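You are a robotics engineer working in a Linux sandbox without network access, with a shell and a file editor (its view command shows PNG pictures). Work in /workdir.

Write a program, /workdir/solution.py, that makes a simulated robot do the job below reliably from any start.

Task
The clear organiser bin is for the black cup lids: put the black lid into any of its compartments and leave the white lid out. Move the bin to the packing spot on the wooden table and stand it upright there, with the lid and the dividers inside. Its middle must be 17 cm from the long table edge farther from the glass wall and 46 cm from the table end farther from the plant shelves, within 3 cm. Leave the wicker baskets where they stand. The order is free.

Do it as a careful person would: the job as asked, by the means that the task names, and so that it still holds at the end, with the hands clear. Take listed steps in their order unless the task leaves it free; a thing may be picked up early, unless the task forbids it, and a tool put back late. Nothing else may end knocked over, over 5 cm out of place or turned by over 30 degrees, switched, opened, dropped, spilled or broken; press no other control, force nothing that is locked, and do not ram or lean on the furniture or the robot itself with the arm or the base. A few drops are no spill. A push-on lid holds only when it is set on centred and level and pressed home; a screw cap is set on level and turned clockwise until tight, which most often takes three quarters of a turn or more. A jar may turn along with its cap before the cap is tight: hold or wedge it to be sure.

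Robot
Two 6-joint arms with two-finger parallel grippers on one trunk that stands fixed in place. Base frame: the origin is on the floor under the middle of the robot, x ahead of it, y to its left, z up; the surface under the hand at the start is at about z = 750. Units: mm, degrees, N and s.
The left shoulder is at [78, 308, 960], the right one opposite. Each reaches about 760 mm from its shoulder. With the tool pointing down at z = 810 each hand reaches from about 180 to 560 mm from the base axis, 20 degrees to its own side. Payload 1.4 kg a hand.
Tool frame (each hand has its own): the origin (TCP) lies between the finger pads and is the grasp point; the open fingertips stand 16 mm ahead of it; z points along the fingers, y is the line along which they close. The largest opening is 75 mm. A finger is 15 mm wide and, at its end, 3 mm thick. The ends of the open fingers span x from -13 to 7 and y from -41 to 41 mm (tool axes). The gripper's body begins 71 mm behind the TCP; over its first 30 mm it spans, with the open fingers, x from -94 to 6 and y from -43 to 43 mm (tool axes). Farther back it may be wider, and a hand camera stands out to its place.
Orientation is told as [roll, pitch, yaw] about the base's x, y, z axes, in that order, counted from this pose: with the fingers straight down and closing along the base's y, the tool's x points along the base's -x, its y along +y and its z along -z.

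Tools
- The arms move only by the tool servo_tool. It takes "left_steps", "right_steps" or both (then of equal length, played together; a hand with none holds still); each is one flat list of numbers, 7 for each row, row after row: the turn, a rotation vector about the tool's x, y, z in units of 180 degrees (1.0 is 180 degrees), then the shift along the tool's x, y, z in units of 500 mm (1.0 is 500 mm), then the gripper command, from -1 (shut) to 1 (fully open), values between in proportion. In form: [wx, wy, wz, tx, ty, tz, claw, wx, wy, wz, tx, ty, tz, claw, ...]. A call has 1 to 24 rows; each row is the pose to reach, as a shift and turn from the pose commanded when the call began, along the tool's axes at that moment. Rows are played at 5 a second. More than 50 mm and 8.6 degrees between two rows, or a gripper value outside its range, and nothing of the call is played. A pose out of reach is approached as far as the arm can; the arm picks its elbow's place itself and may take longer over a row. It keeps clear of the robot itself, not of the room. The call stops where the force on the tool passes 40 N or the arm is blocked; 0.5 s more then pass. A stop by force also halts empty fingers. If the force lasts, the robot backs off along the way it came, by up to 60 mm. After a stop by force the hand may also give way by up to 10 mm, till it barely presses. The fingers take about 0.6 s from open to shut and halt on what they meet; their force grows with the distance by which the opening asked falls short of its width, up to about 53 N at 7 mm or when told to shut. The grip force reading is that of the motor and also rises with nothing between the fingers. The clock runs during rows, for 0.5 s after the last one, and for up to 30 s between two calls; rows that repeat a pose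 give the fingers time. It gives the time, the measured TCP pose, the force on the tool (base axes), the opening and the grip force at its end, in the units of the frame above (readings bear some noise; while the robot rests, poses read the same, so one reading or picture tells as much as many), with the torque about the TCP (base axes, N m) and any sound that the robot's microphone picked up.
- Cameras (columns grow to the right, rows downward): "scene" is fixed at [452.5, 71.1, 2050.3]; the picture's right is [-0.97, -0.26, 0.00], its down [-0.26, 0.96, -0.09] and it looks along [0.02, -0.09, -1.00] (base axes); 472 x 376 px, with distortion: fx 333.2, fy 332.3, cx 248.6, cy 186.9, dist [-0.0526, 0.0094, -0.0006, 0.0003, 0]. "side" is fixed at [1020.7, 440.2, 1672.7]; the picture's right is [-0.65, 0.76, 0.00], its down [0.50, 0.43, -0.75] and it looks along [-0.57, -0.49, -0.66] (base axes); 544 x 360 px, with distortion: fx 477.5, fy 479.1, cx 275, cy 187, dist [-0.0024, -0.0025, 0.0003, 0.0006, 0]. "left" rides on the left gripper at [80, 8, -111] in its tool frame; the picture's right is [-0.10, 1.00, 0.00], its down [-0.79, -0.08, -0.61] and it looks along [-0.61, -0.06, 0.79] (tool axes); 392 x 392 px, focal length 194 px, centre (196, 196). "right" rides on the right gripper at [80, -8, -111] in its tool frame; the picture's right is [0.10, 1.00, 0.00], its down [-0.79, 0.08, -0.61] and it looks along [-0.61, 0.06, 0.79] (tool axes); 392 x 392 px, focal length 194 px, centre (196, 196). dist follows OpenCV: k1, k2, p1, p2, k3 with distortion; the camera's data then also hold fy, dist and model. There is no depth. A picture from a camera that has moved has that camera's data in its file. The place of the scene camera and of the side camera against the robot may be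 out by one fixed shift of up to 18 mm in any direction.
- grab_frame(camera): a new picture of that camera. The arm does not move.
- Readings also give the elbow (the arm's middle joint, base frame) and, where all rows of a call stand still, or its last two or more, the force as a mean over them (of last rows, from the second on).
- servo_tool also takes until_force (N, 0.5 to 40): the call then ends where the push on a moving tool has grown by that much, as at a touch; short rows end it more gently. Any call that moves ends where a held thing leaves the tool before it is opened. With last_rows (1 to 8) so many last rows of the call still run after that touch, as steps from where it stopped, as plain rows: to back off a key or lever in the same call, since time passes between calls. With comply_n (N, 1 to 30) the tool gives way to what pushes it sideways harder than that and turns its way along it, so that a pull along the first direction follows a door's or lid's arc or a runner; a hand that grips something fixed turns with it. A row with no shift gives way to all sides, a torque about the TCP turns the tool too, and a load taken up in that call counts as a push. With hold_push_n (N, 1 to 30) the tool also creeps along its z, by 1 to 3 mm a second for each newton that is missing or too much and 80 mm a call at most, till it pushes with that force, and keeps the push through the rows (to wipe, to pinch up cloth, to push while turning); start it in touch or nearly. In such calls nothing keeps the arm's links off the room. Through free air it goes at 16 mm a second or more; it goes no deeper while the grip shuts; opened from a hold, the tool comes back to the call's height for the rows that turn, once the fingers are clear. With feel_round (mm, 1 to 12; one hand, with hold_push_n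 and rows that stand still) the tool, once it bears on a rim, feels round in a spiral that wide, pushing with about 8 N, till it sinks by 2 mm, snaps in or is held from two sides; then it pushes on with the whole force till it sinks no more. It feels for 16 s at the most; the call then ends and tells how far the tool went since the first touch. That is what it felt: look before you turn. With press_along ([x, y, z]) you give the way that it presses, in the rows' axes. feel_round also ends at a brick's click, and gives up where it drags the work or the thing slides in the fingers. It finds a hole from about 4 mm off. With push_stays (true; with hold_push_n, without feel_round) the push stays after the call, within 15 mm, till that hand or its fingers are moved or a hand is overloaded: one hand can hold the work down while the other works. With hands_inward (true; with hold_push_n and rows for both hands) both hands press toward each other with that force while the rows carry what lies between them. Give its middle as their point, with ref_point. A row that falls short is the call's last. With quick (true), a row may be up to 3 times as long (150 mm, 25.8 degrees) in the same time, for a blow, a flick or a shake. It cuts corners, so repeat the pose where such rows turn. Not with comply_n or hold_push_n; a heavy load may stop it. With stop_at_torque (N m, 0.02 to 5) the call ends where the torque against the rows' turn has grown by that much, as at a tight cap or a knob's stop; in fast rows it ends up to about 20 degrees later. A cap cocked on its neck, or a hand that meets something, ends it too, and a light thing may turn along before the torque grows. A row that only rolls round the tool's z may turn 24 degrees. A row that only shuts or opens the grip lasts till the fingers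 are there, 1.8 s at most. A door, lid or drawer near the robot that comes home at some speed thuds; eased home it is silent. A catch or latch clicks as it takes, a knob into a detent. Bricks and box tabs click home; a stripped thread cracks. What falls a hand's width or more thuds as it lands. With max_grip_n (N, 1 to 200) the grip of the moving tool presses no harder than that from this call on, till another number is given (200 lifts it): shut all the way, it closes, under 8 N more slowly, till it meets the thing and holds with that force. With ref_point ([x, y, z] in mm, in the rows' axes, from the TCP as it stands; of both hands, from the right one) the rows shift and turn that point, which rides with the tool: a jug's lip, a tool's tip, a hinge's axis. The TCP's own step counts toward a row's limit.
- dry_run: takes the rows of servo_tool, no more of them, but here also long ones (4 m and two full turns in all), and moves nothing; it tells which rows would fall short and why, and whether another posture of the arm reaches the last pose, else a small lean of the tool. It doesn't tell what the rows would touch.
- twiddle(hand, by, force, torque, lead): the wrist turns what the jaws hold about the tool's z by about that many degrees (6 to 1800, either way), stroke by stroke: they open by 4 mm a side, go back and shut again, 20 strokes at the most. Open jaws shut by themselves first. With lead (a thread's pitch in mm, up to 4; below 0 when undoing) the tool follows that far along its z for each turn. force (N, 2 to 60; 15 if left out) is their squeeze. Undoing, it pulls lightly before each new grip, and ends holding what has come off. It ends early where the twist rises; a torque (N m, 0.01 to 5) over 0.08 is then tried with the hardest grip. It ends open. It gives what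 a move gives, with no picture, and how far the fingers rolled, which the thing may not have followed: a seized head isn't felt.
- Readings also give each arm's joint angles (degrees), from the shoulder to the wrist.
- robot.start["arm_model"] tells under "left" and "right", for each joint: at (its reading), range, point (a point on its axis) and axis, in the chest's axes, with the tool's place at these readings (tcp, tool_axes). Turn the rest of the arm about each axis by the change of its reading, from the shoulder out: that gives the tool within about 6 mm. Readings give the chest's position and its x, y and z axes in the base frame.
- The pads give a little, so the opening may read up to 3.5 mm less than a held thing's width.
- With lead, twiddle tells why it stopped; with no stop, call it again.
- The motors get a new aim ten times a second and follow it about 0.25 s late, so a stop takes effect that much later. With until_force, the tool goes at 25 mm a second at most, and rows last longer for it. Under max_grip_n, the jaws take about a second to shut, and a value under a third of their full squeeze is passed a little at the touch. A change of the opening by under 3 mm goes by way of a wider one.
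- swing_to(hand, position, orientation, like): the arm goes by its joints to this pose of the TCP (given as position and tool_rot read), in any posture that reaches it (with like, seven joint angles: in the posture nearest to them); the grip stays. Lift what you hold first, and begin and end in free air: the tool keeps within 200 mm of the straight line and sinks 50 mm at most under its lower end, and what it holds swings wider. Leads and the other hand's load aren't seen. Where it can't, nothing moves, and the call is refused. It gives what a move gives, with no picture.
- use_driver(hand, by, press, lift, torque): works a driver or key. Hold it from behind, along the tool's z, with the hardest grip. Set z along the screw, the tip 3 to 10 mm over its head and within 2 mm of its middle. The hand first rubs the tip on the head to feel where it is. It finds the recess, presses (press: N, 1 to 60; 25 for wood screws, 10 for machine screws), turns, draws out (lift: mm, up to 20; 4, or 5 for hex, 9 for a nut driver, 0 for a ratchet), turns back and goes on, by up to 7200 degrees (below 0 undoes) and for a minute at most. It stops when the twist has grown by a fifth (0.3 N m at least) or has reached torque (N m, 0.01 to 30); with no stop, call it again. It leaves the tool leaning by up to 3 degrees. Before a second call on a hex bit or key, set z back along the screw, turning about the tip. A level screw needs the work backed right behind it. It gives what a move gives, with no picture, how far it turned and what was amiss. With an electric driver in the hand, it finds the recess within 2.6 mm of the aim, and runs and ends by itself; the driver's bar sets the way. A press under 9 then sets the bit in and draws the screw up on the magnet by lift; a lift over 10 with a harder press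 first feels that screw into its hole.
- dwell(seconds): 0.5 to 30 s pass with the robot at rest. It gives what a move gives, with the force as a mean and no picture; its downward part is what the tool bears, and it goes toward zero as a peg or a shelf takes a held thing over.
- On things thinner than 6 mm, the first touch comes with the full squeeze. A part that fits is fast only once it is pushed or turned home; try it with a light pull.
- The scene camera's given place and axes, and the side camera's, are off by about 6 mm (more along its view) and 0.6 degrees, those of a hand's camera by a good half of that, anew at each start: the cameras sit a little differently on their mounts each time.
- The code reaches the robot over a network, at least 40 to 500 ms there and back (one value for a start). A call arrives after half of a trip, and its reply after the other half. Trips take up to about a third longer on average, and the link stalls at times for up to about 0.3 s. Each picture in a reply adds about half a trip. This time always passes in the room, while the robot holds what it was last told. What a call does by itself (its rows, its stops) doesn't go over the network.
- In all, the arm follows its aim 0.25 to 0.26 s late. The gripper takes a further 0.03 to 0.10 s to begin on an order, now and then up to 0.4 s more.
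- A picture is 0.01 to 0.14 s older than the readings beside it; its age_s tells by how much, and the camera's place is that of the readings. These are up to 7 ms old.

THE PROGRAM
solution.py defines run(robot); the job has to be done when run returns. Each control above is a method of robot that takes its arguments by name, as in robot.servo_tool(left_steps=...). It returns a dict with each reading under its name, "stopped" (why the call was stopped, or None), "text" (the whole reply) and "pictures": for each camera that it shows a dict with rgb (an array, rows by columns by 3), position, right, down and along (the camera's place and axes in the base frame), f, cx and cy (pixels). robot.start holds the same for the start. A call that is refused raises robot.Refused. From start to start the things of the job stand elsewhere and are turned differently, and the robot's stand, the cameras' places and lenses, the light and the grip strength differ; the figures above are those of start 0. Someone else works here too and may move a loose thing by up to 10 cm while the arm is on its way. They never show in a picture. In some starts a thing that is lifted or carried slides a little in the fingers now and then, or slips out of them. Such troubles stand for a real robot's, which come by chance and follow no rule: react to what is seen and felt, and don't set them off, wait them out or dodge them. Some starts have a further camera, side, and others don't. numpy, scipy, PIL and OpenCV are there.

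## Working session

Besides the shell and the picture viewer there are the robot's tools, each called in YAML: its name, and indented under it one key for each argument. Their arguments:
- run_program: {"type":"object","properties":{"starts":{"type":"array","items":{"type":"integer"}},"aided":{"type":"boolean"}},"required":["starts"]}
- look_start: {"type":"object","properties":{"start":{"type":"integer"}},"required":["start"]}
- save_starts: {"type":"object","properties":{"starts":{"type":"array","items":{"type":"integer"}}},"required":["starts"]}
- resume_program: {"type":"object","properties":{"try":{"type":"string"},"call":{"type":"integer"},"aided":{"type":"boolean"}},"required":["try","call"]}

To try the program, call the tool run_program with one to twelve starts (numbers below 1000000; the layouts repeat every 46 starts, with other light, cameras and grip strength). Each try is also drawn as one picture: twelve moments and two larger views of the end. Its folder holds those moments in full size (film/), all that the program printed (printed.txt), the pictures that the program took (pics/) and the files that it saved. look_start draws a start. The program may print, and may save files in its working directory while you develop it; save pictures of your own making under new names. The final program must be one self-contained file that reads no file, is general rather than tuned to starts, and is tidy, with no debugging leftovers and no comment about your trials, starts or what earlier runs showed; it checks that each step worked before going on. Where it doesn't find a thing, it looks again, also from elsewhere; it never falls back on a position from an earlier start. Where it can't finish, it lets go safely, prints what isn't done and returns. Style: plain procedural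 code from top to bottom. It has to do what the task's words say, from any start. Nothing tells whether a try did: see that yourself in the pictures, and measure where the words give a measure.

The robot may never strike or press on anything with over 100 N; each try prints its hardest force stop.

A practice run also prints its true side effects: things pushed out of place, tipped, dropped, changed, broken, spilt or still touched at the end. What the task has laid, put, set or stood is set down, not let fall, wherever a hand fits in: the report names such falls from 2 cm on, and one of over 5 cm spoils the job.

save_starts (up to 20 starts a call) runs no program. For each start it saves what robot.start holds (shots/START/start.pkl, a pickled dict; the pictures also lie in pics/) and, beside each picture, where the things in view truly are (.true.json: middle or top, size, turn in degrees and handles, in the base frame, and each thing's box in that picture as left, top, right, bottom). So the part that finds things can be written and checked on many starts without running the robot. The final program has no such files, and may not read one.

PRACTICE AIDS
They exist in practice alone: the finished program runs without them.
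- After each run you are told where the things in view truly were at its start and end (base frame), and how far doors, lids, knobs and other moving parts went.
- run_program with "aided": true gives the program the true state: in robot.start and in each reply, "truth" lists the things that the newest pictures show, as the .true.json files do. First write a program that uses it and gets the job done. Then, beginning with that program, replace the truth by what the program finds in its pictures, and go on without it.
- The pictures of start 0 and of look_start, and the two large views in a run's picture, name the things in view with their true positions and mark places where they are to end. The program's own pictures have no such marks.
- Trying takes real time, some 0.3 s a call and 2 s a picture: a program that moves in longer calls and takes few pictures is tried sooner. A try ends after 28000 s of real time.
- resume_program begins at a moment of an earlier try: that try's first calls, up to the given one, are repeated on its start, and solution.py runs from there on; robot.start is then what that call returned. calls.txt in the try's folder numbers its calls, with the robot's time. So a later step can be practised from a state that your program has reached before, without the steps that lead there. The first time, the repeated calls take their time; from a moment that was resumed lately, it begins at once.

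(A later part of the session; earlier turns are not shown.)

run_program:
  starts: [1024,1025,1026,1027,1028,1029,1030,1031,1032,1033,1034,1035]

```text
start 1024: the program ran to its end; ended at 171 s after 101 calls; force stops 0; side effects: none; picture: runs/077_start1024/film.png
truly, at the start (base frame, mm): cup lid middle [520.0, 220.0, 863.0], turned -90.0 degrees; clear organiser bin middle [595.0, -125.0, 838.0], turned -90.0 degrees; wooden table top [620.0, 50.0, 750.0], turned -90.0 degrees; large basket lid middle [600.0, 300.0, 849.0], turned -90.0 degrees; large lidded basket middle [600.0, 300.0, 797.0], turned -90.0 degrees; short divider middle [593.0, -185.0, 818.0], turned 0.0 degrees; long divider middle [590.0, -125.0, 818.0], turned -90.0 degrees; cup lid middle [370.0, 566.0, 759.0], turned -90.0 degrees; short divider middle [593.0, -65.0, 818.0], turned 0.0 degrees
truly, at the end (base frame, mm): cup lid middle [285.0, -68.0, 763.0], turned -104.0 degrees; clear organiser bin middle [354.0, -196.0, 838.0], turned -90.0 degrees; wooden table top [620.0, 50.0, 750.0], turned -90.0 degrees; cup lid middle [370.0, 566.0, 759.0], turned -90.0 degrees
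Done: the bin stands on its spot with the black lid in it.

start 1025: the program ran to its end; ended at 182 s after 101 calls; force stops 0; side effects: none; picture: runs/077_start1025/film.png
truly, at the start (base frame, mm): cup lid middle [620.0, 270.0, 863.0], turned -90.0 degrees; clear organiser bin middle [538.0, -100.0, 838.0], turned -90.0 degrees; wooden table top [720.0, 100.0, 750.0], turned -90.0 degrees; short divider middle [536.0, -160.0, 818.0], turned 0.0 degrees; long divider middle [533.0, -100.0, 818.0], turned -90.0 degrees; cup lid middle [434.0, 520.0, 759.0], turned -90.0 degrees; short divider middle [536.0, -40.0, 818.0], turned 0.0 degrees; large basket lid middle [700.0, 350.0, 849.0], turned -90.0 degrees; large lidded basket middle [700.0, 350.0, 797.0], turned -90.0 degrees
truly, at the end (base frame, mm): cup lid middle [378.0, -20.0, 763.0], turned -106.0 degrees; clear organiser bin middle [448.0, -150.0, 838.0], turned -89.0 degrees; wooden table top [720.0, 100.0, 750.0], turned -90.0 degrees; cup lid middle [434.0, 520.0, 759.0], turned -90.0 degrees
Done: the bin stands on its spot with the black lid in it.

start 1026: the program ran to its end; ended at 172 s after 96 calls; force stops 0; side effects: none; picture: runs/077_start1026/film.png
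truly, at the start (base frame, mm): cup lid middle [570.0, 170.0, 863.0], turned -90.0 degrees; clear organiser bin middle [608.0, -270.0, 838.0], turned -90.0 degrees; wooden table top [670.0, 0.0, 750.0], turned -90.0 degrees; long divider middle [603.0, -270.0, 818.0], turned -90.0 degrees; short divider middle [606.0, -330.0, 818.0], turned 0.0 degrees; short divider middle [606.0, -210.0, 818.0], turned 0.0 degrees; cup lid middle [420.0, 513.0, 759.0], turned -90.0 degrees; large basket lid middle [650.0, 250.0, 849.0], turned -90.0 degrees; large lidded basket middle [650.0, 250.0, 797.0], turned -90.0 degrees
truly, at the end (base frame, mm): cup lid middle [332.0, -127.0, 763.0], turned -101.0 degrees; clear organiser bin middle [400.0, -249.0, 838.0], turned -90.0 degrees; wooden table top [670.0, 0.0, 750.0], turned -90.0 degrees; short divider middle [398.0, -309.0, 818.0], turned 0.0 degrees
Done: the bin stands on its spot with the black lid in it.

start 1027: the program ran to its end; ended at 154 s after 96 calls; force stops 0; side effects: none; picture: runs/077_start1027/film.png
truly, at the start (base frame, mm): cup lid middle [620.0, 220.0, 863.0], turned -90.0 degrees; clear organiser bin middle [528.0, -375.0, 838.0], turned -90.0 degrees; wooden table top [720.0, 50.0, 750.0], turned -90.0 degrees; cup lid middle [470.0, 283.0, 759.0], turned -90.0 degrees; short divider middle [526.0, -315.0, 818.0], turned 0.0 degrees; long divider middle [523.0, -375.0, 818.0], turned -90.0 degrees; short divider middle [526.0, -435.0, 818.0], turned 0.0 degrees; large basket lid middle [700.0, 300.0, 849.0], turned -90.0 degrees; large lidded basket middle [700.0, 300.0, 797.0], turned -90.0 degrees
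truly, at the end (base frame, mm): cup lid middle [384.0, -70.0, 763.0], turned -111.0 degrees; clear organiser bin middle [446.0, -204.0, 838.0], turned -92.0 degrees; wooden table top [720.0, 50.0, 750.0], turned -90.0 degrees
Done: the bin stands on its spot with the black lid in it.

start 1028: the program ran to its end; ended at 157 s after 96 calls; force stops 0; side effects: none; picture: runs/077_start1028/film.png
truly, at the start (base frame, mm): cup lid middle [570.0, 170.0, 863.0], turned -90.0 degrees; clear organiser bin middle [603.0, -402.0, 838.0], turned -90.0 degrees; wooden table top [670.0, 0.0, 750.0], turned -90.0 degrees; cup lid middle [420.0, 381.0, 759.0], turned -90.0 degrees; short divider middle [601.0, -342.0, 818.0], turned 0.0 degrees; long divider middle [598.0, -402.0, 818.0], turned -90.0 degrees; large basket lid middle [650.0, 250.0, 849.0], turned -90.0 degrees; short divider middle [601.0, -462.0, 818.0], turned 0.0 degrees; large lidded basket middle [650.0, 250.0, 797.0], turned -90.0 degrees
truly, at the end (base frame, mm): cup lid middle [335.0, -126.0, 763.0], turned -110.0 degrees; clear organiser bin middle [397.0, -254.0, 838.0], turned -92.0 degrees; wooden table top [670.0, 0.0, 750.0], turned -90.0 degrees; paper cup middle [350.0, 830.0, 805.0], turned -80.0 degrees; short divider middle [394.0, -314.0, 818.0], turned -2.0 degrees; cup lid middle [420.0, 381.0, 759.0], turned -90.0 degrees
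Done: the bin stands on its spot with the black lid in it.

start 1029: the program ran to its end; ended at 167 s after 109 calls; force stops 0; side effects: none; picture: runs/077_start1029/film.png
truly, at the start (base frame, mm): cup lid middle [620.0, 220.0, 863.0], turned -90.0 degrees; clear organiser bin middle [453.0, -277.0, 838.0], turned -90.0 degrees; wooden table top [720.0, 50.0, 750.0], turned -90.0 degrees; cup lid middle [470.0, 334.0, 759.0], turned -90.0 degrees; long divider middle [448.0, -277.0, 818.0], turned -90.0 degrees; short divider middle [451.0, -337.0, 818.0], turned 0.0 degrees; short divider middle [451.0, -217.0, 818.0], turned 0.0 degrees; large basket lid middle [700.0, 300.0, 849.0], turned -90.0 degrees; large lidded basket middle [700.0, 300.0, 797.0], turned -90.0 degrees
truly, at the end (base frame, mm): cup lid middle [395.0, -81.0, 763.0], turned -113.0 degrees; clear organiser bin middle [455.0, -203.0, 838.0], turned -93.0 degrees; wooden table top [720.0, 50.0, 750.0], turned -90.0 degrees
Setback: the lid is not where it was
Done: the bin stands on its spot with the black lid in it.

start 1030: the program ran to its end; ended at 169 s after 96 calls; force stops 0; side effects: none; picture: runs/077_start1030/film.png
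truly, at the start (base frame, mm): cup lid middle [620.0, 170.0, 863.0], turned -90.0 degrees; clear organiser bin middle [575.0, -369.0, 838.0], turned -90.0 degrees; wooden table top [720.0, 0.0, 750.0], turned -90.0 degrees; cup lid middle [470.0, 265.0, 759.0], turned -90.0 degrees; short divider middle [573.0, -309.0, 818.0], turned 0.0 degrees; long divider middle [570.0, -369.0, 818.0], turned -90.0 degrees; short divider middle [573.0, -429.0, 818.0], turned 0.0 degrees; large basket lid middle [700.0, 250.0, 849.0], turned -90.0 degrees; large lidded basket middle [700.0, 250.0, 797.0], turned -90.0 degrees
truly, at the end (base frame, mm): cup lid middle [384.0, -120.0, 763.0], turned -101.0 degrees; clear organiser bin middle [449.0, -252.0, 838.0], turned -91.0 degrees; wooden table top [720.0, 0.0, 750.0], turned -90.0 degrees; paper cup middle [400.0, 830.0, 805.0], turned -80.0 degrees
Done: the bin stands on its spot with the black lid in it.

start 1031: the program ran to its end; ended at 165 s after 96 calls; force stops 0; side effects: none; picture: runs/077_start1031/film.png
truly, at the start (base frame, mm): cup lid middle [570.0, 220.0, 863.0], turned -90.0 degrees; clear organiser bin middle [555.0, -341.0, 838.0], turned -90.0 degrees; wooden table top [670.0, 50.0, 750.0], turned -90.0 degrees; long divider middle [550.0, -341.0, 818.0], turned -90.0 degrees; short divider middle [553.0, -281.0, 818.0], turned 0.0 degrees; short divider middle [553.0, -401.0, 818.0], turned 0.0 degrees; cup lid middle [452.0, 470.0, 759.0], turned -90.0 degrees; large basket lid middle [650.0, 300.0, 849.0], turned -90.0 degrees; large lidded basket middle [650.0, 300.0, 797.0], turned -90.0 degrees
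truly, at the end (base frame, mm): cup lid middle [335.0, -69.0, 763.0], turned -110.0 degrees; clear organiser bin middle [400.0, -201.0, 838.0], turned -91.0 degrees; wooden table top [670.0, 50.0, 750.0], turned -90.0 degrees; cup lid middle [452.0, 470.0, 759.0], turned -90.0 degrees
Done: the bin stands on its spot with the black lid in it.

start 1032: the program ran to its end; ended at 174 s after 98 calls; force stops 0; side effects: none; picture: runs/077_start1032/film.png
truly, at the start (base frame, mm): cup lid middle [520.0, 170.0, 863.0], turned -90.0 degrees; clear organiser bin middle [505.0, -210.0, 838.0], turned -90.0 degrees; wooden table top [620.0, 0.0, 750.0], turned -90.0 degrees; short divider middle [503.0, -270.0, 818.0], turned 0.0 degrees; cup lid middle [370.0, 371.0, 759.0], turned -90.0 degrees; long divider middle [500.0, -210.0, 818.0], turned -90.0 degrees; short divider middle [503.0, -150.0, 818.0], turned 0.0 degrees; large basket lid middle [600.0, 250.0, 849.0], turned -90.0 degrees; large lidded basket middle [600.0, 250.0, 797.0], turned -90.0 degrees
truly, at the end (base frame, mm): cup lid middle [284.0, -120.0, 763.0], turned -102.0 degrees; clear organiser bin middle [353.0, -247.0, 838.0], turned -89.0 degrees; wooden table top [620.0, 0.0, 750.0], turned -90.0 degrees; short divider middle [353.0, -307.0, 818.0], turned 1.0 degrees; cup lid middle [370.0, 371.0, 759.0], turned -90.0 degrees
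Done: the bin stands on its spot with the black lid in it.

start 1033: the program ran to its end; ended at 162 s after 96 calls; force stops 0; side effects: none; picture: runs/077_start1033/film.png
truly, at the start (base frame, mm): cup lid middle [520.0, 170.0, 863.0], turned -90.0 degrees; clear organiser bin middle [573.0, -390.0, 838.0], turned -90.0 degrees; wooden table top [620.0, 0.0, 750.0], turned -90.0 degrees; cup lid middle [370.0, 387.0, 759.0], turned -90.0 degrees; short divider middle [571.0, -330.0, 818.0], turned 0.0 degrees; long divider middle [568.0, -390.0, 818.0], turned -90.0 degrees; large basket lid middle [600.0, 250.0, 849.0], turned -90.0 degrees; large lidded basket middle [600.0, 250.0, 797.0], turned -90.0 degrees; short divider middle [571.0, -450.0, 818.0], turned 0.0 degrees
truly, at the end (base frame, mm): cup lid middle [289.0, -121.0, 763.0], turned -112.0 degrees; clear organiser bin middle [353.0, -249.0, 838.0], turned -92.0 degrees; wooden table top [620.0, 0.0, 750.0], turned -90.0 degrees; paper cup middle [300.0, 830.0, 805.0], turned -80.0 degrees; short divider middle [350.0, -309.0, 818.0], turned -2.0 degrees; cup lid middle [370.0, 387.0, 759.0], turned -90.0 degrees; long divider middle [349.0, -249.0, 818.0], turned -92.0 degrees; paper cup middle [270.0, 940.0, 805.0], turned -110.0 degrees
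Done: the bin stands on its spot with the black lid in it.

start 1034: the program ran to its end; ended at 223 s after 111 calls; force stops 0; side effects: none; picture: runs/077_start1034/film.png
truly, at the start (base frame, mm): cup lid middle [570.0, 170.0, 863.0], turned -90.0 degrees; clear organiser bin middle [569.0, -280.0, 838.0], turned -90.0 degrees; wooden table top [670.0, 0.0, 750.0], turned -90.0 degrees; cup lid middle [420.0, 338.0, 759.0], turned -90.0 degrees; long divider middle [564.0, -280.0, 818.0], turned -90.0 degrees; short divider middle [567.0, -340.0, 818.0], turned 0.0 degrees; short divider middle [567.0, -220.0, 818.0], turned 0.0 degrees; large basket lid middle [650.0, 250.0, 849.0], turned -90.0 degrees; large lidded basket middle [650.0, 250.0, 797.0], turned -90.0 degrees
truly, at the end (base frame, mm): cup lid middle [336.0, -131.0, 763.0], turned -110.0 degrees; clear organiser bin middle [401.0, -252.0, 838.0], turned -91.0 degrees; wooden table top [670.0, 0.0, 750.0], turned -90.0 degrees; short divider middle [399.0, -312.0, 818.0], turned -1.0 degrees; cup lid middle [420.0, 338.0, 759.0], turned -90.0 degrees
Setback: the lid is not where it was
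Done: the bin stands on its spot with the black lid in it.

start 1035: the program ran to its end; ended at 147 s after 96 calls; force stops 0; side effects: none; picture: runs/077_start1035/film.png
truly, at the start (base frame, mm): cup lid middle [570.0, 270.0, 863.0], turned -90.0 degrees; clear organiser bin middle [570.0, -294.0, 838.0], turned -90.0 degrees; wooden table top [670.0, 100.0, 750.0], turned -90.0 degrees; cup lid middle [420.0, 365.0, 759.0], turned -90.0 degrees; long divider middle [565.0, -294.0, 818.0], turned -90.0 degrees; short divider middle [568.0, -354.0, 818.0], turned 0.0 degrees; short divider middle [568.0, -234.0, 818.0], turned 0.0 degrees; large basket lid middle [650.0, 350.0, 849.0], turned -90.0 degrees; large lidded basket middle [650.0, 350.0, 797.0], turned -90.0 degrees
truly, at the end (base frame, mm): cup lid middle [333.0, -28.0, 763.0], turned -111.0 degrees; clear organiser bin middle [397.0, -149.0, 838.0], turned -92.0 degrees; wooden table top [670.0, 100.0, 750.0], turned -90.0 degrees; cup lid middle [420.0, 365.0, 759.0], turned -90.0 degrees
Done: the bin stands on its spot with the black lid in it.
```

run_program:
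  starts: [1036,1037,1038,1039,1040,1041,1042,1043,1044,1045,1046,1047]

```text
start 1036: the program ran to its end; ended at 151 s after 98 calls; force stops 0; side effects: none; picture: runs/078_start1036/film.png
truly, at the start (base frame, mm): cup lid middle [520.0, 220.0, 863.0], turned -90.0 degrees; clear organiser bin middle [555.0, -153.0, 838.0], turned -90.0 degrees; short divider middle [553.0, -213.0, 818.0], turned 0.0 degrees; large basket lid middle [600.0, 300.0, 849.0], turned -90.0 degrees; long divider middle [550.0, -153.0, 818.0], turned -90.0 degrees; large lidded basket middle [600.0, 300.0, 797.0], turned -90.0 degrees; cup lid middle [370.0, 532.0, 759.0], turned -90.0 degrees; short divider middle [553.0, -93.0, 818.0], turned 0.0 degrees
truly, at the end (base frame, mm): cup lid middle [282.0, -70.0, 763.0], turned -97.0 degrees; clear organiser bin middle [351.0, -200.0, 838.0], turned -89.0 degrees; wooden table top [620.0, 50.0, 750.0], turned -90.0 degrees; cup lid middle [370.0, 532.0, 759.0], turned -90.0 degrees; short divider middle [350.0, -260.0, 818.0], turned 1.0 degrees
Done: the bin stands on its spot with the black lid in it.

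start 1037: the program ran to its end; ended at 153 s after 96 calls; force stops 0; side effects: none; picture: runs/078_start1037/film.png
truly, at the start (base frame, mm): cup lid middle [570.0, 170.0, 863.0], turned -90.0 degrees; clear organiser bin middle [508.0, -326.0, 838.0], turned -90.0 degrees; wooden table top [670.0, 0.0, 750.0], turned -90.0 degrees; long divider middle [503.0, -326.0, 818.0], turned -90.0 degrees; cup lid middle [420.0, 340.0, 759.0], turned -90.0 degrees; short divider middle [506.0, -266.0, 818.0], turned 0.0 degrees; short divider middle [506.0, -386.0, 818.0], turned 0.0 degrees; large basket lid middle [650.0, 250.0, 849.0], turned -90.0 degrees; large lidded basket middle [650.0, 250.0, 797.0], turned -90.0 degrees
truly, at the end (base frame, mm): cup lid middle [336.0, -126.0, 763.0], turned -111.0 degrees; clear organiser bin middle [401.0, -249.0, 838.0], turned -91.0 degrees; wooden table top [670.0, 0.0, 750.0], turned -90.0 degrees; cup lid middle [420.0, 340.0, 759.0], turned -90.0 degrees; short divider middle [399.0, -309.0, 818.0], turned -1.0 degrees
Done: the bin stands on its spot with the black lid in it.

start 1038: the program ran to its end; ended at 169 s after 103 calls; force stops 0; side effects: none; picture: runs/078_start1038/film.png
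truly, at the start (base frame, mm): cup lid middle [620.0, 220.0, 863.0], turned -90.0 degrees; clear organiser bin middle [568.0, -136.0, 838.0], turned -90.0 degrees; wooden table top [720.0, 50.0, 750.0], turned -90.0 degrees; short divider middle [566.0, -196.0, 818.0], turned 0.0 degrees; long divider middle [563.0, -136.0, 818.0], turned -90.0 degrees; short divider middle [566.0, -76.0, 818.0], turned 0.0 degrees; large basket lid middle [700.0, 300.0, 849.0], turned -90.0 degrees; large lidded basket middle [700.0, 300.0, 797.0], turned -90.0 degrees; cup lid middle [470.0, 601.0, 759.0], turned -90.0 degrees
truly, at the end (base frame, mm): cup lid middle [387.0, -71.0, 763.0], turned -110.0 degrees; clear organiser bin middle [449.0, -202.0, 838.0], turned -90.0 degrees; wooden table top [720.0, 50.0, 750.0], turned -90.0 degrees; cup lid middle [470.0, 601.0, 759.0], turned -90.0 degrees; paper cup middle [400.0, 880.0, 805.0], turned -80.0 degrees
Done: the bin stands on its spot with the black lid in it.

start 1039: the program ran to its end; ended at 251 s after 125 calls; force stops 0; side effects: none; picture: runs/078_start1039/film.png
truly, at the start (base frame, mm): cup lid middle [620.0, 220.0, 863.0], turned -90.0 degrees; clear organiser bin middle [659.0, -181.0, 838.0], turned -90.0 degrees; wooden table top [720.0, 50.0, 750.0], turned -90.0 degrees; cup lid middle [470.0, 417.0, 759.0], turned -90.0 degrees; short divider middle [657.0, -241.0, 818.0], turned 0.0 degrees; long divider middle [654.0, -181.0, 818.0], turned -90.0 degrees; large basket lid middle [700.0, 300.0, 849.0], turned -90.0 degrees; large lidded basket middle [700.0, 300.0, 797.0], turned -90.0 degrees; short divider middle [657.0, -121.0, 818.0], turned 0.0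 degrees
truly, at the end (base frame, mm): cup lid middle [379.0, -71.0, 763.0], turned -109.0 degrees; clear organiser bin middle [447.0, -202.0, 838.0], turned -90.0 degrees; wooden table top [720.0, 50.0, 750.0], turned -90.0 degrees; cup lid middle [470.0, 417.0, 759.0], turned -90.0 degrees; paper cup middle [400.0, 880.0, 805.0], turned -80.0 degrees
Setback: the lid is not where it was
Done: the bin stands on its spot with the black lid in it.

start 1040: the program ran to its end; ended at 176 s after 101 calls; force stops 0; side effects: none; picture: runs/078_start1040/film.png
truly, at the start (base frame, mm): cup lid middle [620.0, 170.0, 863.0], turned -90.0 degrees; clear organiser bin middle [632.0, -202.0, 838.0], turned -90.0 degrees; wooden table top [720.0, 0.0, 750.0], turned -90.0 degrees; cup lid middle [470.0, 492.0, 759.0], turned -90.0 degrees; short divider middle [630.0, -262.0, 818.0], turned 0.0 degrees; long divider middle [627.0, -202.0, 818.0], turned -90.0 degrees; short divider middle [630.0, -142.0, 818.0], turned 0.0 degrees; large basket lid middle [700.0, 250.0, 849.0], turned -90.0 degrees; large lidded basket middle [700.0, 250.0, 797.0], turned -90.0 degrees
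truly, at the end (base frame, mm): cup lid middle [376.0, -119.0, 763.0], turned -109.0 degrees; clear organiser bin middle [446.0, -250.0, 838.0], turned -89.0 degrees; wooden table top [720.0, 0.0, 750.0], turned -90.0 degrees; cup lid middle [470.0, 492.0, 759.0], turned -90.0 degrees
Done: the bin stands on its spot with the black lid in it.

start 1041: the program ran to its end; ended at 182 s after 97 calls; force stops 0; side effects: none; picture: runs/078_start1041/film.png
truly, at the start (base frame, mm): cup lid middle [177.0, 559.0, 863.0], turned -45.0 degrees; clear organiser bin middle [571.0, 29.0, 838.0], turned -45.0 degrees; wooden table top [368.0, 509.0, 750.0], turned -45.0 degrees; short divider middle [527.0, 70.0, 818.0], turned 45.0 degrees; long divider middle [567.0, 25.0, 818.0], turned -45.0 degrees; short divider middle [612.0, -15.0, 818.0], turned 45.0 degrees; large basket lid middle [177.0, 672.0, 849.0], turned -45.0 degrees; cup lid middle [25.0, 498.0, 759.0], turned -45.0 degrees; large lidded basket middle [177.0, 672.0, 797.0], turned -45.0 degrees
truly, at the end (base frame, mm): cup lid middle [294.0, 115.0, 763.0], turned -129.0 degrees; clear organiser bin middle [357.0, 143.0, 838.0], turned -73.0 degrees; wooden table top [368.0, 509.0, 750.0], turned -45.0 degrees; cup lid middle [25.0, 498.0, 759.0], turned -45.0 degrees; large basket lid middle [177.0, 672.0, 849.0], turned -45.0 degrees; large lidded basket middle [177.0, 672.0, 797.0], turned -45.0 degrees
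Done: the bin stands on its spot with the black lid in it.

start 1042: the program ran to its end; ended at 178 s after 96 calls; force stops 0; side effects: none; picture: runs/078_start1042/film.png
truly, at the start (base frame, mm): cup lid middle [620.0, 220.0, 863.0], turned -90.0 degrees; clear organiser bin middle [706.0, -271.0, 838.0], turned -90.0 degrees; wooden table top [720.0, 50.0, 750.0], turned -90.0 degrees; cup lid middle [470.0, 432.0, 759.0], turned -90.0 degrees; large basket lid middle [700.0, 300.0, 849.0], turned -90.0 degrees; long divider middle [701.0, -271.0, 818.0], turned -90.0 degrees; large lidded basket middle [700.0, 300.0, 797.0], turned -90.0 degrees; short divider middle [704.0, -331.0, 818.0], turned 0.0 degrees; short divider middle [704.0, -211.0, 818.0], turned 0.0 degrees
truly, at the end (base frame, mm): cup lid middle [387.0, -79.0, 763.0], turned -112.0 degrees; clear organiser bin middle [449.0, -201.0, 838.0], turned -92.0 degrees; wooden table top [720.0, 50.0, 750.0], turned -90.0 degrees; cup lid middle [470.0, 432.0, 759.0], turned -90.0 degrees; paper cup middle [400.0, 880.0, 805.0], turned -80.0 degrees
Done: the bin stands on its spot with the black lid in it.

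start 1043: the program ran to its end; ended at 167 s after 96 calls; force stops 0; side effects: none; picture: runs/078_start1043/film.png
truly, at the start (base frame, mm): cup lid middle [570.0, 170.0, 863.0], turned -90.0 degrees; clear organiser bin middle [575.0, -431.0, 838.0], turned -90.0 degrees; wooden table top [670.0, 0.0, 750.0], turned -90.0 degrees; cup lid middle [420.0, 299.0, 759.0], turned -90.0 degrees; short divider middle [573.0, -371.0, 818.0], turned 0.0 degrees; long divider middle [570.0, -431.0, 818.0], turned -90.0 degrees; large basket lid middle [650.0, 250.0, 849.0], turned -90.0 degrees; short divider middle [573.0, -491.0, 818.0], turned 0.0 degrees; large lidded basket middle [650.0, 250.0, 797.0], turned -90.0 degrees
truly, at the end (base frame, mm): cup lid middle [342.0, -127.0, 763.0], turned -113.0 degrees; clear organiser bin middle [403.0, -249.0, 838.0], turned -93.0 degrees; wooden table top [670.0, 0.0, 750.0], turned -90.0 degrees; short divider middle [398.0, -309.0, 818.0], turned -3.0 degrees
Done: the bin stands on its spot with the black lid in it.

start 1044: the program ran to its end; ended at 191 s after 120 calls; force stops 0; side effects: none; picture: runs/078_start1044/film.png
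truly, at the start (base frame, mm): cup lid middle [247.0, 488.0, 863.0], turned -45.0 degrees; clear organiser bin middle [541.0, 122.0, 838.0], turned -45.0 degrees; wooden table top [438.0, 438.0, 750.0], turned -45.0 degrees; large basket lid middle [247.0, 601.0, 849.0], turned -45.0 degrees; large lidded basket middle [247.0, 601.0, 797.0], turned -45.0 degrees; cup lid middle [56.0, 467.0, 759.0], turned -45.0 degrees; medium basket lid middle [163.0, 1039.0, 844.0], turned -45.0 degrees; short divider middle [582.0, 78.0, 818.0], turned 45.0 degrees; small lidded basket middle [157.0, 1045.0, 888.0], turned -39.0 degrees; small basket lid middle [157.0, 1045.0, 933.0], turned -39.0 degrees; medium lidded basket middle [163.0, 1039.0, 795.0], turned -45.0 degrees; long divider middle [537.0, 119.0, 818.0], turned -45.0 degrees
truly, at the end (base frame, mm): cup lid middle [297.0, 111.0, 763.0], turned -126.0 degrees; clear organiser bin middle [429.0, 73.0, 838.0], turned -45.0 degrees; wooden table top [438.0, 438.0, 750.0], turned -45.0 degrees; cup lid middle [56.0, 467.0, 759.0], turned -45.0 degrees; large basket lid middle [249.0, 602.0, 849.0], turned -43.0 degrees; large lidded basket middle [247.0, 601.0, 797.0], turned -45.0 degrees; paper cup middle [-375.0, 799.0, 805.0], turned -35.0 degrees
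Setback: the lid is not where it was
Done: the bin stands on its spot with the black lid in it.

start 1045: the program ran to its end; ended at 223 s after 111 calls; force stops 0; side effects: none; picture: runs/078_start1045/film.png
truly, at the start (base frame, mm): cup lid middle [570.0, 220.0, 863.0], turned -90.0 degrees; clear organiser bin middle [576.0, -477.0, 838.0], turned -90.0 degrees; wooden table top [670.0, 50.0, 750.0], turned -90.0 degrees; cup lid middle [420.0, 287.0, 759.0], turned -90.0 degrees; short divider middle [574.0, -417.0, 818.0], turned 0.0 degrees; large basket lid middle [650.0, 300.0, 849.0], turned -90.0 degrees; long divider middle [571.0, -477.0, 818.0], turned -90.0 degrees; large lidded basket middle [650.0, 300.0, 797.0], turned -90.0 degrees; short divider middle [574.0, -537.0, 818.0], turned 0.0 degrees
truly, at the end (base frame, mm): cup lid middle [341.0, -69.0, 763.0], turned -101.0 degrees; clear organiser bin middle [402.0, -198.0, 838.0], turned -93.0 degrees; wooden table top [670.0, 50.0, 750.0], turned -90.0 degrees
Setback: the lid is not where it was
Done: the bin stands on its spot with the black lid in it.

start 1046: the program ran to its end; ended at 263 s after 137 calls; force stops 0; side effects: none; picture: runs/078_start1046/film.png
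truly, at the start (base frame, mm): cup lid middle [620.0, 220.0, 863.0], turned -90.0 degrees; clear organiser bin middle [560.0, -515.0, 838.0], turned -90.0 degrees; wooden table top [720.0, 50.0, 750.0], turned -90.0 degrees; cup lid middle [470.0, 287.0, 759.0], turned -90.0 degrees; short divider middle [558.0, -455.0, 818.0], turned 0.0 degrees; long divider middle [555.0, -515.0, 818.0], turned -90.0 degrees; large basket lid middle [700.0, 300.0, 849.0], turned -90.0 degrees; large lidded basket middle [700.0, 300.0, 797.0], turned -90.0 degrees; short divider middle [558.0, -575.0, 818.0], turned 0.0 degrees
truly, at the end (base frame, mm): cup lid middle [399.0, -80.0, 763.0], turned -139.0 degrees; clear organiser bin middle [450.0, -199.0, 838.0], turned -93.0 degrees; wooden table top [720.0, 50.0, 750.0], turned -90.0 degrees; paper cup middle [400.0, 880.0, 805.0], turned -80.0 degrees
Setback: the left hand stopped: stopped in row 4 (left hand): the held thing left the tool; the commanded pose is now the measured one
Done: the bin stands on its spot with the black lid in it.

start 1047: the program ran to its end; ended at 169 s after 102 calls; force stops 0; side effects: none; picture: runs/078_start1047/film.png
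truly, at the start (base frame, mm): cup lid middle [520.0, 220.0, 863.0], turned -90.0 degrees; clear organiser bin middle [518.0, -244.0, 838.0], turned -90.0 degrees; wooden table top [620.0, 50.0, 750.0], turned -90.0 degrees; cup lid middle [370.0, 310.0, 759.0], turned -90.0 degrees; short divider middle [516.0, -304.0, 818.0], turned 0.0 degrees; long divider middle [513.0, -244.0, 818.0], turned -90.0 degrees; short divider middle [516.0, -184.0, 818.0], turned 0.0 degrees; large basket lid middle [600.0, 300.0, 849.0], turned -90.0 degrees; large lidded basket middle [600.0, 300.0, 797.0], turned -90.0 degrees
truly, at the end (base frame, mm): cup lid middle [283.0, -73.0, 763.0], turned -91.0 degrees; clear organiser bin middle [349.0, -202.0, 838.0], turned -91.0 degrees; wooden table top [620.0, 50.0, 750.0], turned -90.0 degrees; short divider middle [347.0, -262.0, 818.0], turned -1.0 degrees; cup lid middle [370.0, 310.0, 759.0], turned -90.0 degrees
Done: the bin stands on its spot with the black lid in it.
```

View /workdir/runs/078_start1046/film.png

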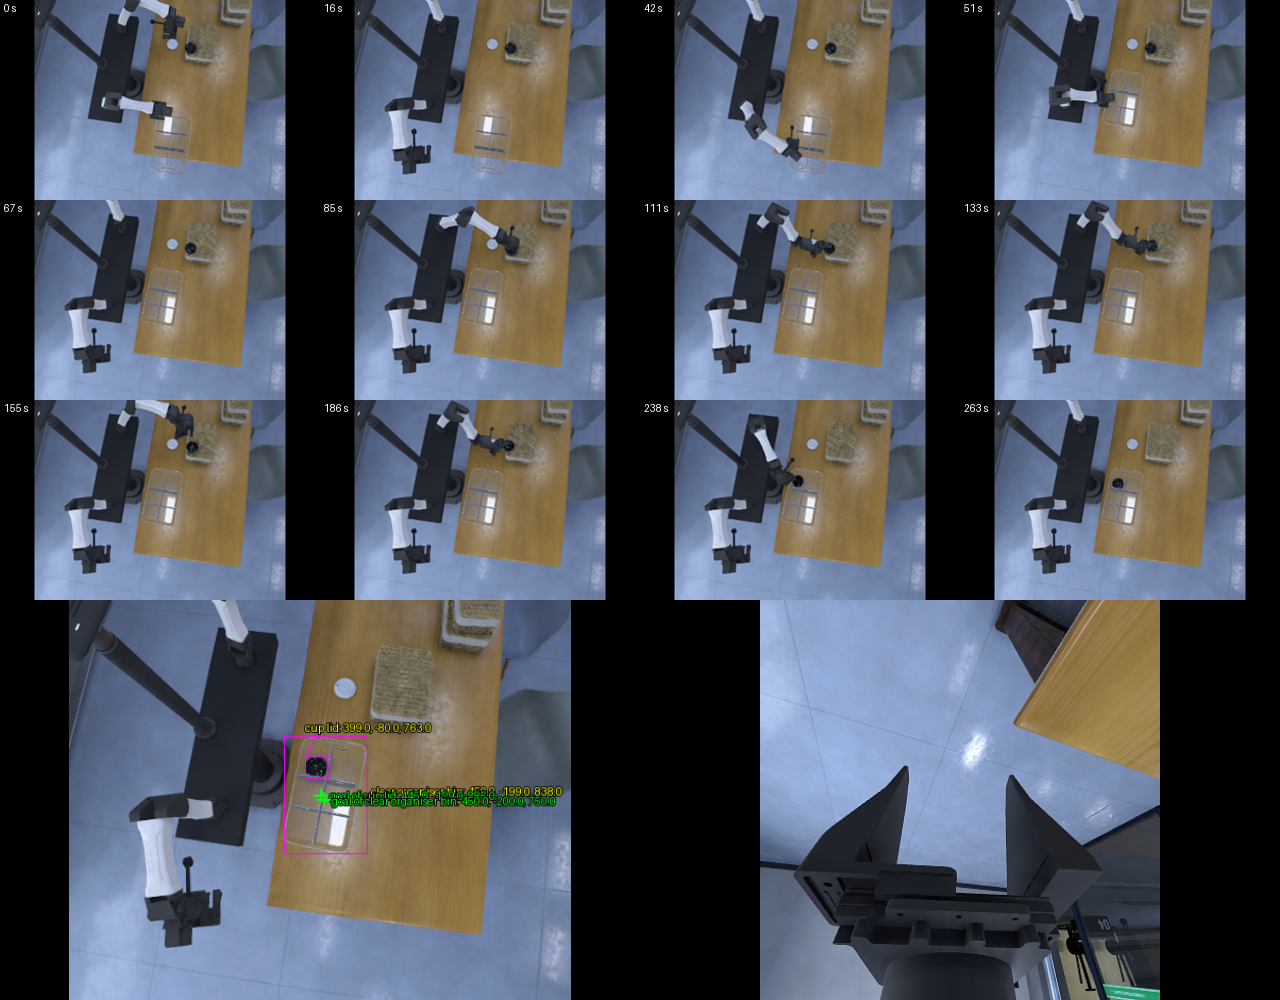

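run_program:
  starts: [1048,1049,1051,1052,1054,1055,1056,1057,1058,1059,1060,1061]

```text
start 1048: the program ran to its end; ended at 185 s after 101 calls; force stops 0; side effects: none; picture: runs/079_start1048/film.png
truly, at the start (base frame, mm): cup lid middle [570.0, 270.0, 863.0], turned -90.0 degrees; clear organiser bin middle [453.0, -234.0, 838.0], turned -90.0 degrees; wooden table top [670.0, 100.0, 750.0], turned -90.0 degrees; short divider middle [451.0, -296.0, 818.0], turned 3.0 degrees; long divider middle [448.0, -236.0, 818.0], turned -90.0 degrees; short divider middle [451.0, -175.0, 818.0], turned 0.0 degrees; cup lid middle [420.0, 462.0, 759.0], turned -90.0 degrees; large basket lid middle [650.0, 350.0, 849.0], turned -90.0 degrees; large lidded basket middle [650.0, 350.0, 797.0], turned -90.0 degrees
truly, at the end (base frame, mm): cup lid middle [336.0, -19.0, 763.0], turned -109.0 degrees; clear organiser bin middle [396.0, -152.0, 838.0], turned -92.0 degrees; wooden table top [670.0, 100.0, 750.0], turned -90.0 degrees; cup lid middle [420.0, 462.0, 759.0], turned -90.0 degrees
Done: the bin stands on its spot with the black lid in it.

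start 1049: the program ran to its end; ended at 177 s after 106 calls; force stops 0; side effects: none; picture: runs/079_start1049/film.png
truly, at the start (base frame, mm): cup lid middle [520.0, 270.0, 863.0], turned -90.0 degrees; clear organiser bin middle [498.0, -320.0, 838.0], turned -90.0 degrees; wooden table top [620.0, 100.0, 750.0], turned -90.0 degrees; long divider middle [493.0, -320.0, 818.0], turned -90.0 degrees; short divider middle [496.0, -260.0, 818.0], turned 0.0 degrees; short divider middle [496.0, -380.0, 818.0], turned 0.0 degrees; cup lid middle [370.0, 335.0, 759.0], turned -90.0 degrees; large basket lid middle [600.0, 350.0, 849.0], turned -90.0 degrees; large lidded basket middle [600.0, 350.0, 797.0], turned -90.0 degrees
truly, at the end (base frame, mm): cup lid middle [289.0, -31.0, 763.0], turned -107.0 degrees; clear organiser bin middle [354.0, -155.0, 838.0], turned -91.0 degrees; wooden table top [620.0, 100.0, 750.0], turned -90.0 degrees; cup lid middle [370.0, 335.0, 759.0], turned -90.0 degrees; paper cup middle [300.0, 930.0, 805.0], turned -80.0 degrees
Setback: the lid is not where it was
Done: the bin stands on its spot with the black lid in it.

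start 1051: the program ran to its end; ended at 156 s after 96 calls; force stops 0; side effects: none; picture: runs/079_start1051/film.png
truly, at the start (base frame, mm): cup lid middle [570.0, 220.0, 863.0], turned -90.0 degrees; clear organiser bin middle [565.0, -149.0, 838.0], turned -90.0 degrees; wooden table top [670.0, 50.0, 750.0], turned -90.0 degrees; short divider middle [563.0, -209.0, 818.0], turned 0.0 degrees; long divider middle [560.0, -149.0, 818.0], turned -90.0 degrees; large basket lid middle [650.0, 300.0, 849.0], turned -90.0 degrees; large lidded basket middle [650.0, 300.0, 797.0], turned -90.0 degrees; short divider middle [563.0, -89.0, 818.0], turned 0.0 degrees; cup lid middle [420.0, 573.0, 759.0], turned -90.0 degrees
truly, at the end (base frame, mm): cup lid middle [331.0, -68.0, 763.0], turned -107.0 degrees; clear organiser bin middle [401.0, -197.0, 838.0], turned -89.0 degrees; wooden table top [670.0, 50.0, 750.0], turned -90.0 degrees; cup lid middle [420.0, 573.0, 759.0], turned -90.0 degrees; paper cup middle [350.0, 880.0, 805.0], turned -80.0 degrees
Done: the bin stands on its spot with the black lid in it.

start 1052: the program ran to its end; ended at 172 s after 96 calls; force stops 0; side effects: none; picture: runs/079_start1052/film.png
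truly, at the start (base frame, mm): cup lid middle [620.0, 220.0, 863.0], turned -90.0 degrees; clear organiser bin middle [609.0, -241.0, 838.0], turned -90.0 degrees; wooden table top [720.0, 50.0, 750.0], turned -90.0 degrees; cup lid middle [470.0, 409.0, 759.0], turned -90.0 degrees; short divider middle [607.0, -301.0, 818.0], turned 0.0 degrees; long divider middle [604.0, -241.0, 818.0], turned -90.0 degrees; short divider middle [607.0, -181.0, 818.0], turned 0.0 degrees; large basket lid middle [700.0, 300.0, 849.0], turned -90.0 degrees; large lidded basket middle [700.0, 300.0, 797.0], turned -90.0 degrees
truly, at the end (base frame, mm): cup lid middle [385.0, -71.0, 763.0], turned -102.0 degrees; clear organiser bin middle [450.0, -201.0, 838.0], turned -90.0 degrees; wooden table top [720.0, 50.0, 750.0], turned -90.0 degrees
Done: the bin stands on its spot with the black lid in it.

start 1054: the program ran to its end; ended at 208 s after 110 calls; force stops 0; side effects: none; picture: runs/079_start1054/film.png
truly, at the start (base frame, mm): cup lid middle [620.0, 170.0, 863.0], turned -90.0 degrees; clear organiser bin middle [630.0, -348.0, 838.0], turned -90.0 degrees; wooden table top [720.0, 0.0, 750.0], turned -90.0 degrees; cup lid middle [470.0, 454.0, 759.0], turned -90.0 degrees; long divider middle [625.0, -348.0, 818.0], turned -90.0 degrees; short divider middle [628.0, -288.0, 818.0], turned 0.0 degrees; short divider middle [628.0, -408.0, 818.0], turned 0.0 degrees; large basket lid middle [700.0, 250.0, 849.0], turned -90.0 degrees; large lidded basket middle [700.0, 250.0, 797.0], turned -90.0 degrees
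truly, at the end (base frame, mm): cup lid middle [379.0, -117.0, 763.0], turned -105.0 degrees; clear organiser bin middle [446.0, -249.0, 838.0], turned -90.0 degrees; wooden table top [720.0, 0.0, 750.0], turned -90.0 degrees; cup lid middle [470.0, 454.0, 759.0], turned -90.0 degrees
Setback: the lid is not where it was
Done: the bin stands on its spot with the black lid in it.

start 1055: the program ran to its end; ended at 166 s after 96 calls; force stops 0; side effects: none; picture: runs/079_start1055/film.png
truly, at the start (base frame, mm): cup lid middle [520.0, 220.0, 863.0], turned -90.0 degrees; clear organiser bin middle [506.0, -283.0, 838.0], turned -90.0 degrees; wooden table top [620.0, 50.0, 750.0], turned -90.0 degrees; long divider middle [501.0, -283.0, 818.0], turned -90.0 degrees; cup lid middle [370.0, 301.0, 759.0], turned -90.0 degrees; short divider middle [504.0, -343.0, 818.0], turned 0.0 degrees; short divider middle [504.0, -223.0, 818.0], turned 0.0 degrees; large basket lid middle [600.0, 300.0, 849.0], turned -90.0 degrees; large lidded basket middle [600.0, 300.0, 797.0], turned -90.0 degrees
truly, at the end (base frame, mm): cup lid middle [285.0, -67.0, 763.0], turned -110.0 degrees; clear organiser bin middle [352.0, -199.0, 838.0], turned -91.0 degrees; wooden table top [620.0, 50.0, 750.0], turned -90.0 degrees; short divider middle [349.0, -259.0, 818.0], turned -1.0 degrees
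Done: the bin stands on its spot with the black lid in it.

start 1056: the program ran to its end; ended at 146 s after 100 calls; force stops 0; side effects: none; picture: runs/079_start1056/film.png
truly, at the start (base frame, mm): cup lid middle [247.0, 488.0, 863.0], turned -45.0 degrees; clear organiser bin middle [571.0, -103.0, 838.0], turned -45.0 degrees; wooden table top [438.0, 438.0, 750.0], turned -45.0 degrees; large basket lid middle [247.0, 601.0, 849.0], turned -45.0 degrees; large lidded basket middle [247.0, 601.0, 797.0], turned -45.0 degrees; cup lid middle [105.0, 419.0, 759.0], turned -45.0 degrees; long divider middle [567.0, -106.0, 818.0], turned -45.0 degrees; short divider middle [612.0, -146.0, 818.0], turned 45.0 degrees; short divider middle [527.0, -62.0, 818.0], turned 45.0 degrees
truly, at the end (base frame, mm): cup lid middle [281.0, 118.0, 763.0], turned -73.0 degrees; clear organiser bin middle [418.0, 72.0, 838.0], turned -46.0 degrees; wooden table top [438.0, 438.0, 750.0], turned -45.0 degrees; cup lid middle [105.0, 419.0, 759.0], turned -45.0 degrees; large basket lid middle [249.0, 604.0, 849.0], turned -45.0 degrees; large lidded basket middle [248.0, 601.0, 797.0], turned -45.0 degrees
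Done: the bin stands on its spot with the black lid in it.

start 1057: the program ran to its end; ended at 224 s after 108 calls; force stops 0; side effects: none; picture: runs/079_start1057/film.png
truly, at the start (base frame, mm): cup lid middle [620.0, 220.0, 863.0], turned -90.0 degrees; clear organiser bin middle [658.0, -86.0, 838.0], turned -90.0 degrees; wooden table top [720.0, 50.0, 750.0], turned -90.0 degrees; large basket lid middle [700.0, 300.0, 849.0], turned -90.0 degrees; short divider middle [656.0, -146.0, 818.0], turned 0.0 degrees; large lidded basket middle [700.0, 300.0, 797.0], turned -90.0 degrees; cup lid middle [470.0, 592.0, 759.0], turned -90.0 degrees; long divider middle [653.0, -86.0, 818.0], turned -90.0 degrees; short divider middle [656.0, -26.0, 818.0], turned 0.0 degrees
truly, at the end (base frame, mm): cup lid middle [388.0, -70.0, 763.0], turned -98.0 degrees; clear organiser bin middle [458.0, -199.0, 838.0], turned -89.0 degrees; wooden table top [720.0, 50.0, 750.0], turned -90.0 degrees; cup lid middle [470.0, 592.0, 759.0], turned -90.0 degrees; paper cup middle [400.0, 880.0, 805.0], turned -80.0 degrees
Setback: the lid is not where it was
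Done: the bin stands on its spot with the black lid in it.

start 1058: the program ran to its end; ended at 199 s after 99 calls; force stops 0; side effects: none; picture: runs/079_start1058/film.png
truly, at the start (base frame, mm): cup lid middle [520.0, 270.0, 863.0], turned -90.0 degrees; clear organiser bin middle [548.0, -341.0, 838.0], turned -90.0 degrees; wooden table top [620.0, 100.0, 750.0], turned -90.0 degrees; long divider middle [543.0, -341.0, 818.0], turned -90.0 degrees; short divider middle [546.0, -281.0, 818.0], turned 0.0 degrees; cup lid middle [370.0, 331.0, 759.0], turned -90.0 degrees; short divider middle [546.0, -401.0, 818.0], turned 0.0 degrees; large basket lid middle [600.0, 350.0, 849.0], turned -90.0 degrees; large lidded basket middle [600.0, 350.0, 797.0], turned -90.0 degrees
truly, at the end (base frame, mm): cup lid middle [287.0, -15.0, 763.0], turned -110.0 degrees; clear organiser bin middle [352.0, -147.0, 838.0], turned -91.0 degrees; wooden table top [620.0, 100.0, 750.0], turned -90.0 degrees; cup lid middle [370.0, 331.0, 759.0], turned -90.0 degrees; paper cup middle [300.0, 930.0, 805.0], turned -80.0 degrees
Done: the bin stands on its spot with the black lid in it.

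start 1059: the program ran to its end; ended at 211 s after 109 calls; force stops 0; side effects: none; picture: runs/079_start1059/film.png
truly, at the start (base frame, mm): cup lid middle [283.0, 523.0, 863.0], turned -45.0 degrees; clear organiser bin middle [598.0, 76.0, 838.0], turned -45.0 degrees; wooden table top [474.0, 474.0, 750.0], turned -45.0 degrees; large basket lid middle [283.0, 636.0, 849.0], turned -45.0 degrees; large lidded basket middle [283.0, 636.0, 797.0], turned -45.0 degrees; cup lid middle [110.0, 484.0, 759.0], turned -45.0 degrees; short divider middle [639.0, 32.0, 818.0], turned 45.0 degrees; long divider middle [595.0, 73.0, 818.0], turned -45.0 degrees
truly, at the end (base frame, mm): cup lid middle [332.0, 148.0, 763.0], turned -94.0 degrees; clear organiser bin middle [465.0, 104.0, 838.0], turned -47.0 degrees; wooden table top [474.0, 474.0, 750.0], turned -45.0 degrees; cup lid middle [110.0, 484.0, 759.0], turned -45.0 degrees; large basket lid middle [283.0, 636.0, 849.0], turned -45.0 degrees; large lidded basket middle [283.0, 636.0, 797.0], turned -45.0 degrees
Done: the bin stands on its spot with the black lid in it.

start 1060: the program ran to its end; ended at 152 s after 96 calls; force stops 0; side effects: none; picture: runs/079_start1060/film.png
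truly, at the start (base frame, mm): cup lid middle [570.0, 220.0, 863.0], turned -90.0 degrees; clear organiser bin middle [620.0, -140.0, 838.0], turned -90.0 degrees; wooden table top [670.0, 50.0, 750.0], turned -90.0 degrees; cup lid middle [469.0, 470.0, 759.0], turned -90.0 degrees; large basket lid middle [650.0, 300.0, 849.0], turned -90.0 degrees; short divider middle [618.0, -200.0, 818.0], turned 0.0 degrees; large lidded basket middle [650.0, 300.0, 797.0], turned -90.0 degrees; long divider middle [615.0, -140.0, 818.0], turned -90.0 degrees; short divider middle [618.0, -80.0, 818.0], turned 0.0 degrees
truly, at the end (base frame, mm): cup lid middle [333.0, -84.0, 763.0], turned -106.0 degrees; clear organiser bin middle [401.0, -201.0, 838.0], turned -89.0 degrees; wooden table top [670.0, 50.0, 750.0], turned -90.0 degrees; cup lid middle [469.0, 470.0, 759.0], turned -90.0 degrees; paper cup middle [350.0, 880.0, 805.0], turned -80.0 degrees
Done: the bin stands on its spot with the black lid in it.

start 1061: the program ran to its end; ended at 164 s after 101 calls; force stops 0; side effects: none; picture: runs/079_start1061/film.png
truly, at the start (base frame, mm): cup lid middle [620.0, 170.0, 863.0], turned -90.0 degrees; clear organiser bin middle [524.0, -177.0, 838.0], turned -90.0 degrees; wooden table top [720.0, 0.0, 750.0], turned -90.0 degrees; short divider middle [522.0, -237.0, 818.0], turned 0.0 degrees; long divider middle [519.0, -177.0, 818.0], turned -90.0 degrees; short divider middle [522.0, -117.0, 818.0], turned 0.0 degrees; cup lid middle [470.0, 557.0, 759.0], turned -90.0 degrees; large basket lid middle [700.0, 250.0, 849.0], turned -90.0 degrees; large lidded basket middle [700.0, 250.0, 797.0], turned -90.0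 degrees
truly, at the end (base frame, mm): cup lid middle [378.0, -119.0, 763.0], turned -93.0 degrees; clear organiser bin middle [447.0, -247.0, 838.0], turned -88.0 degrees; wooden table top [720.0, 0.0, 750.0], turned -90.0 degrees
Done: the bin stands on its spot with the black lid in it.
```

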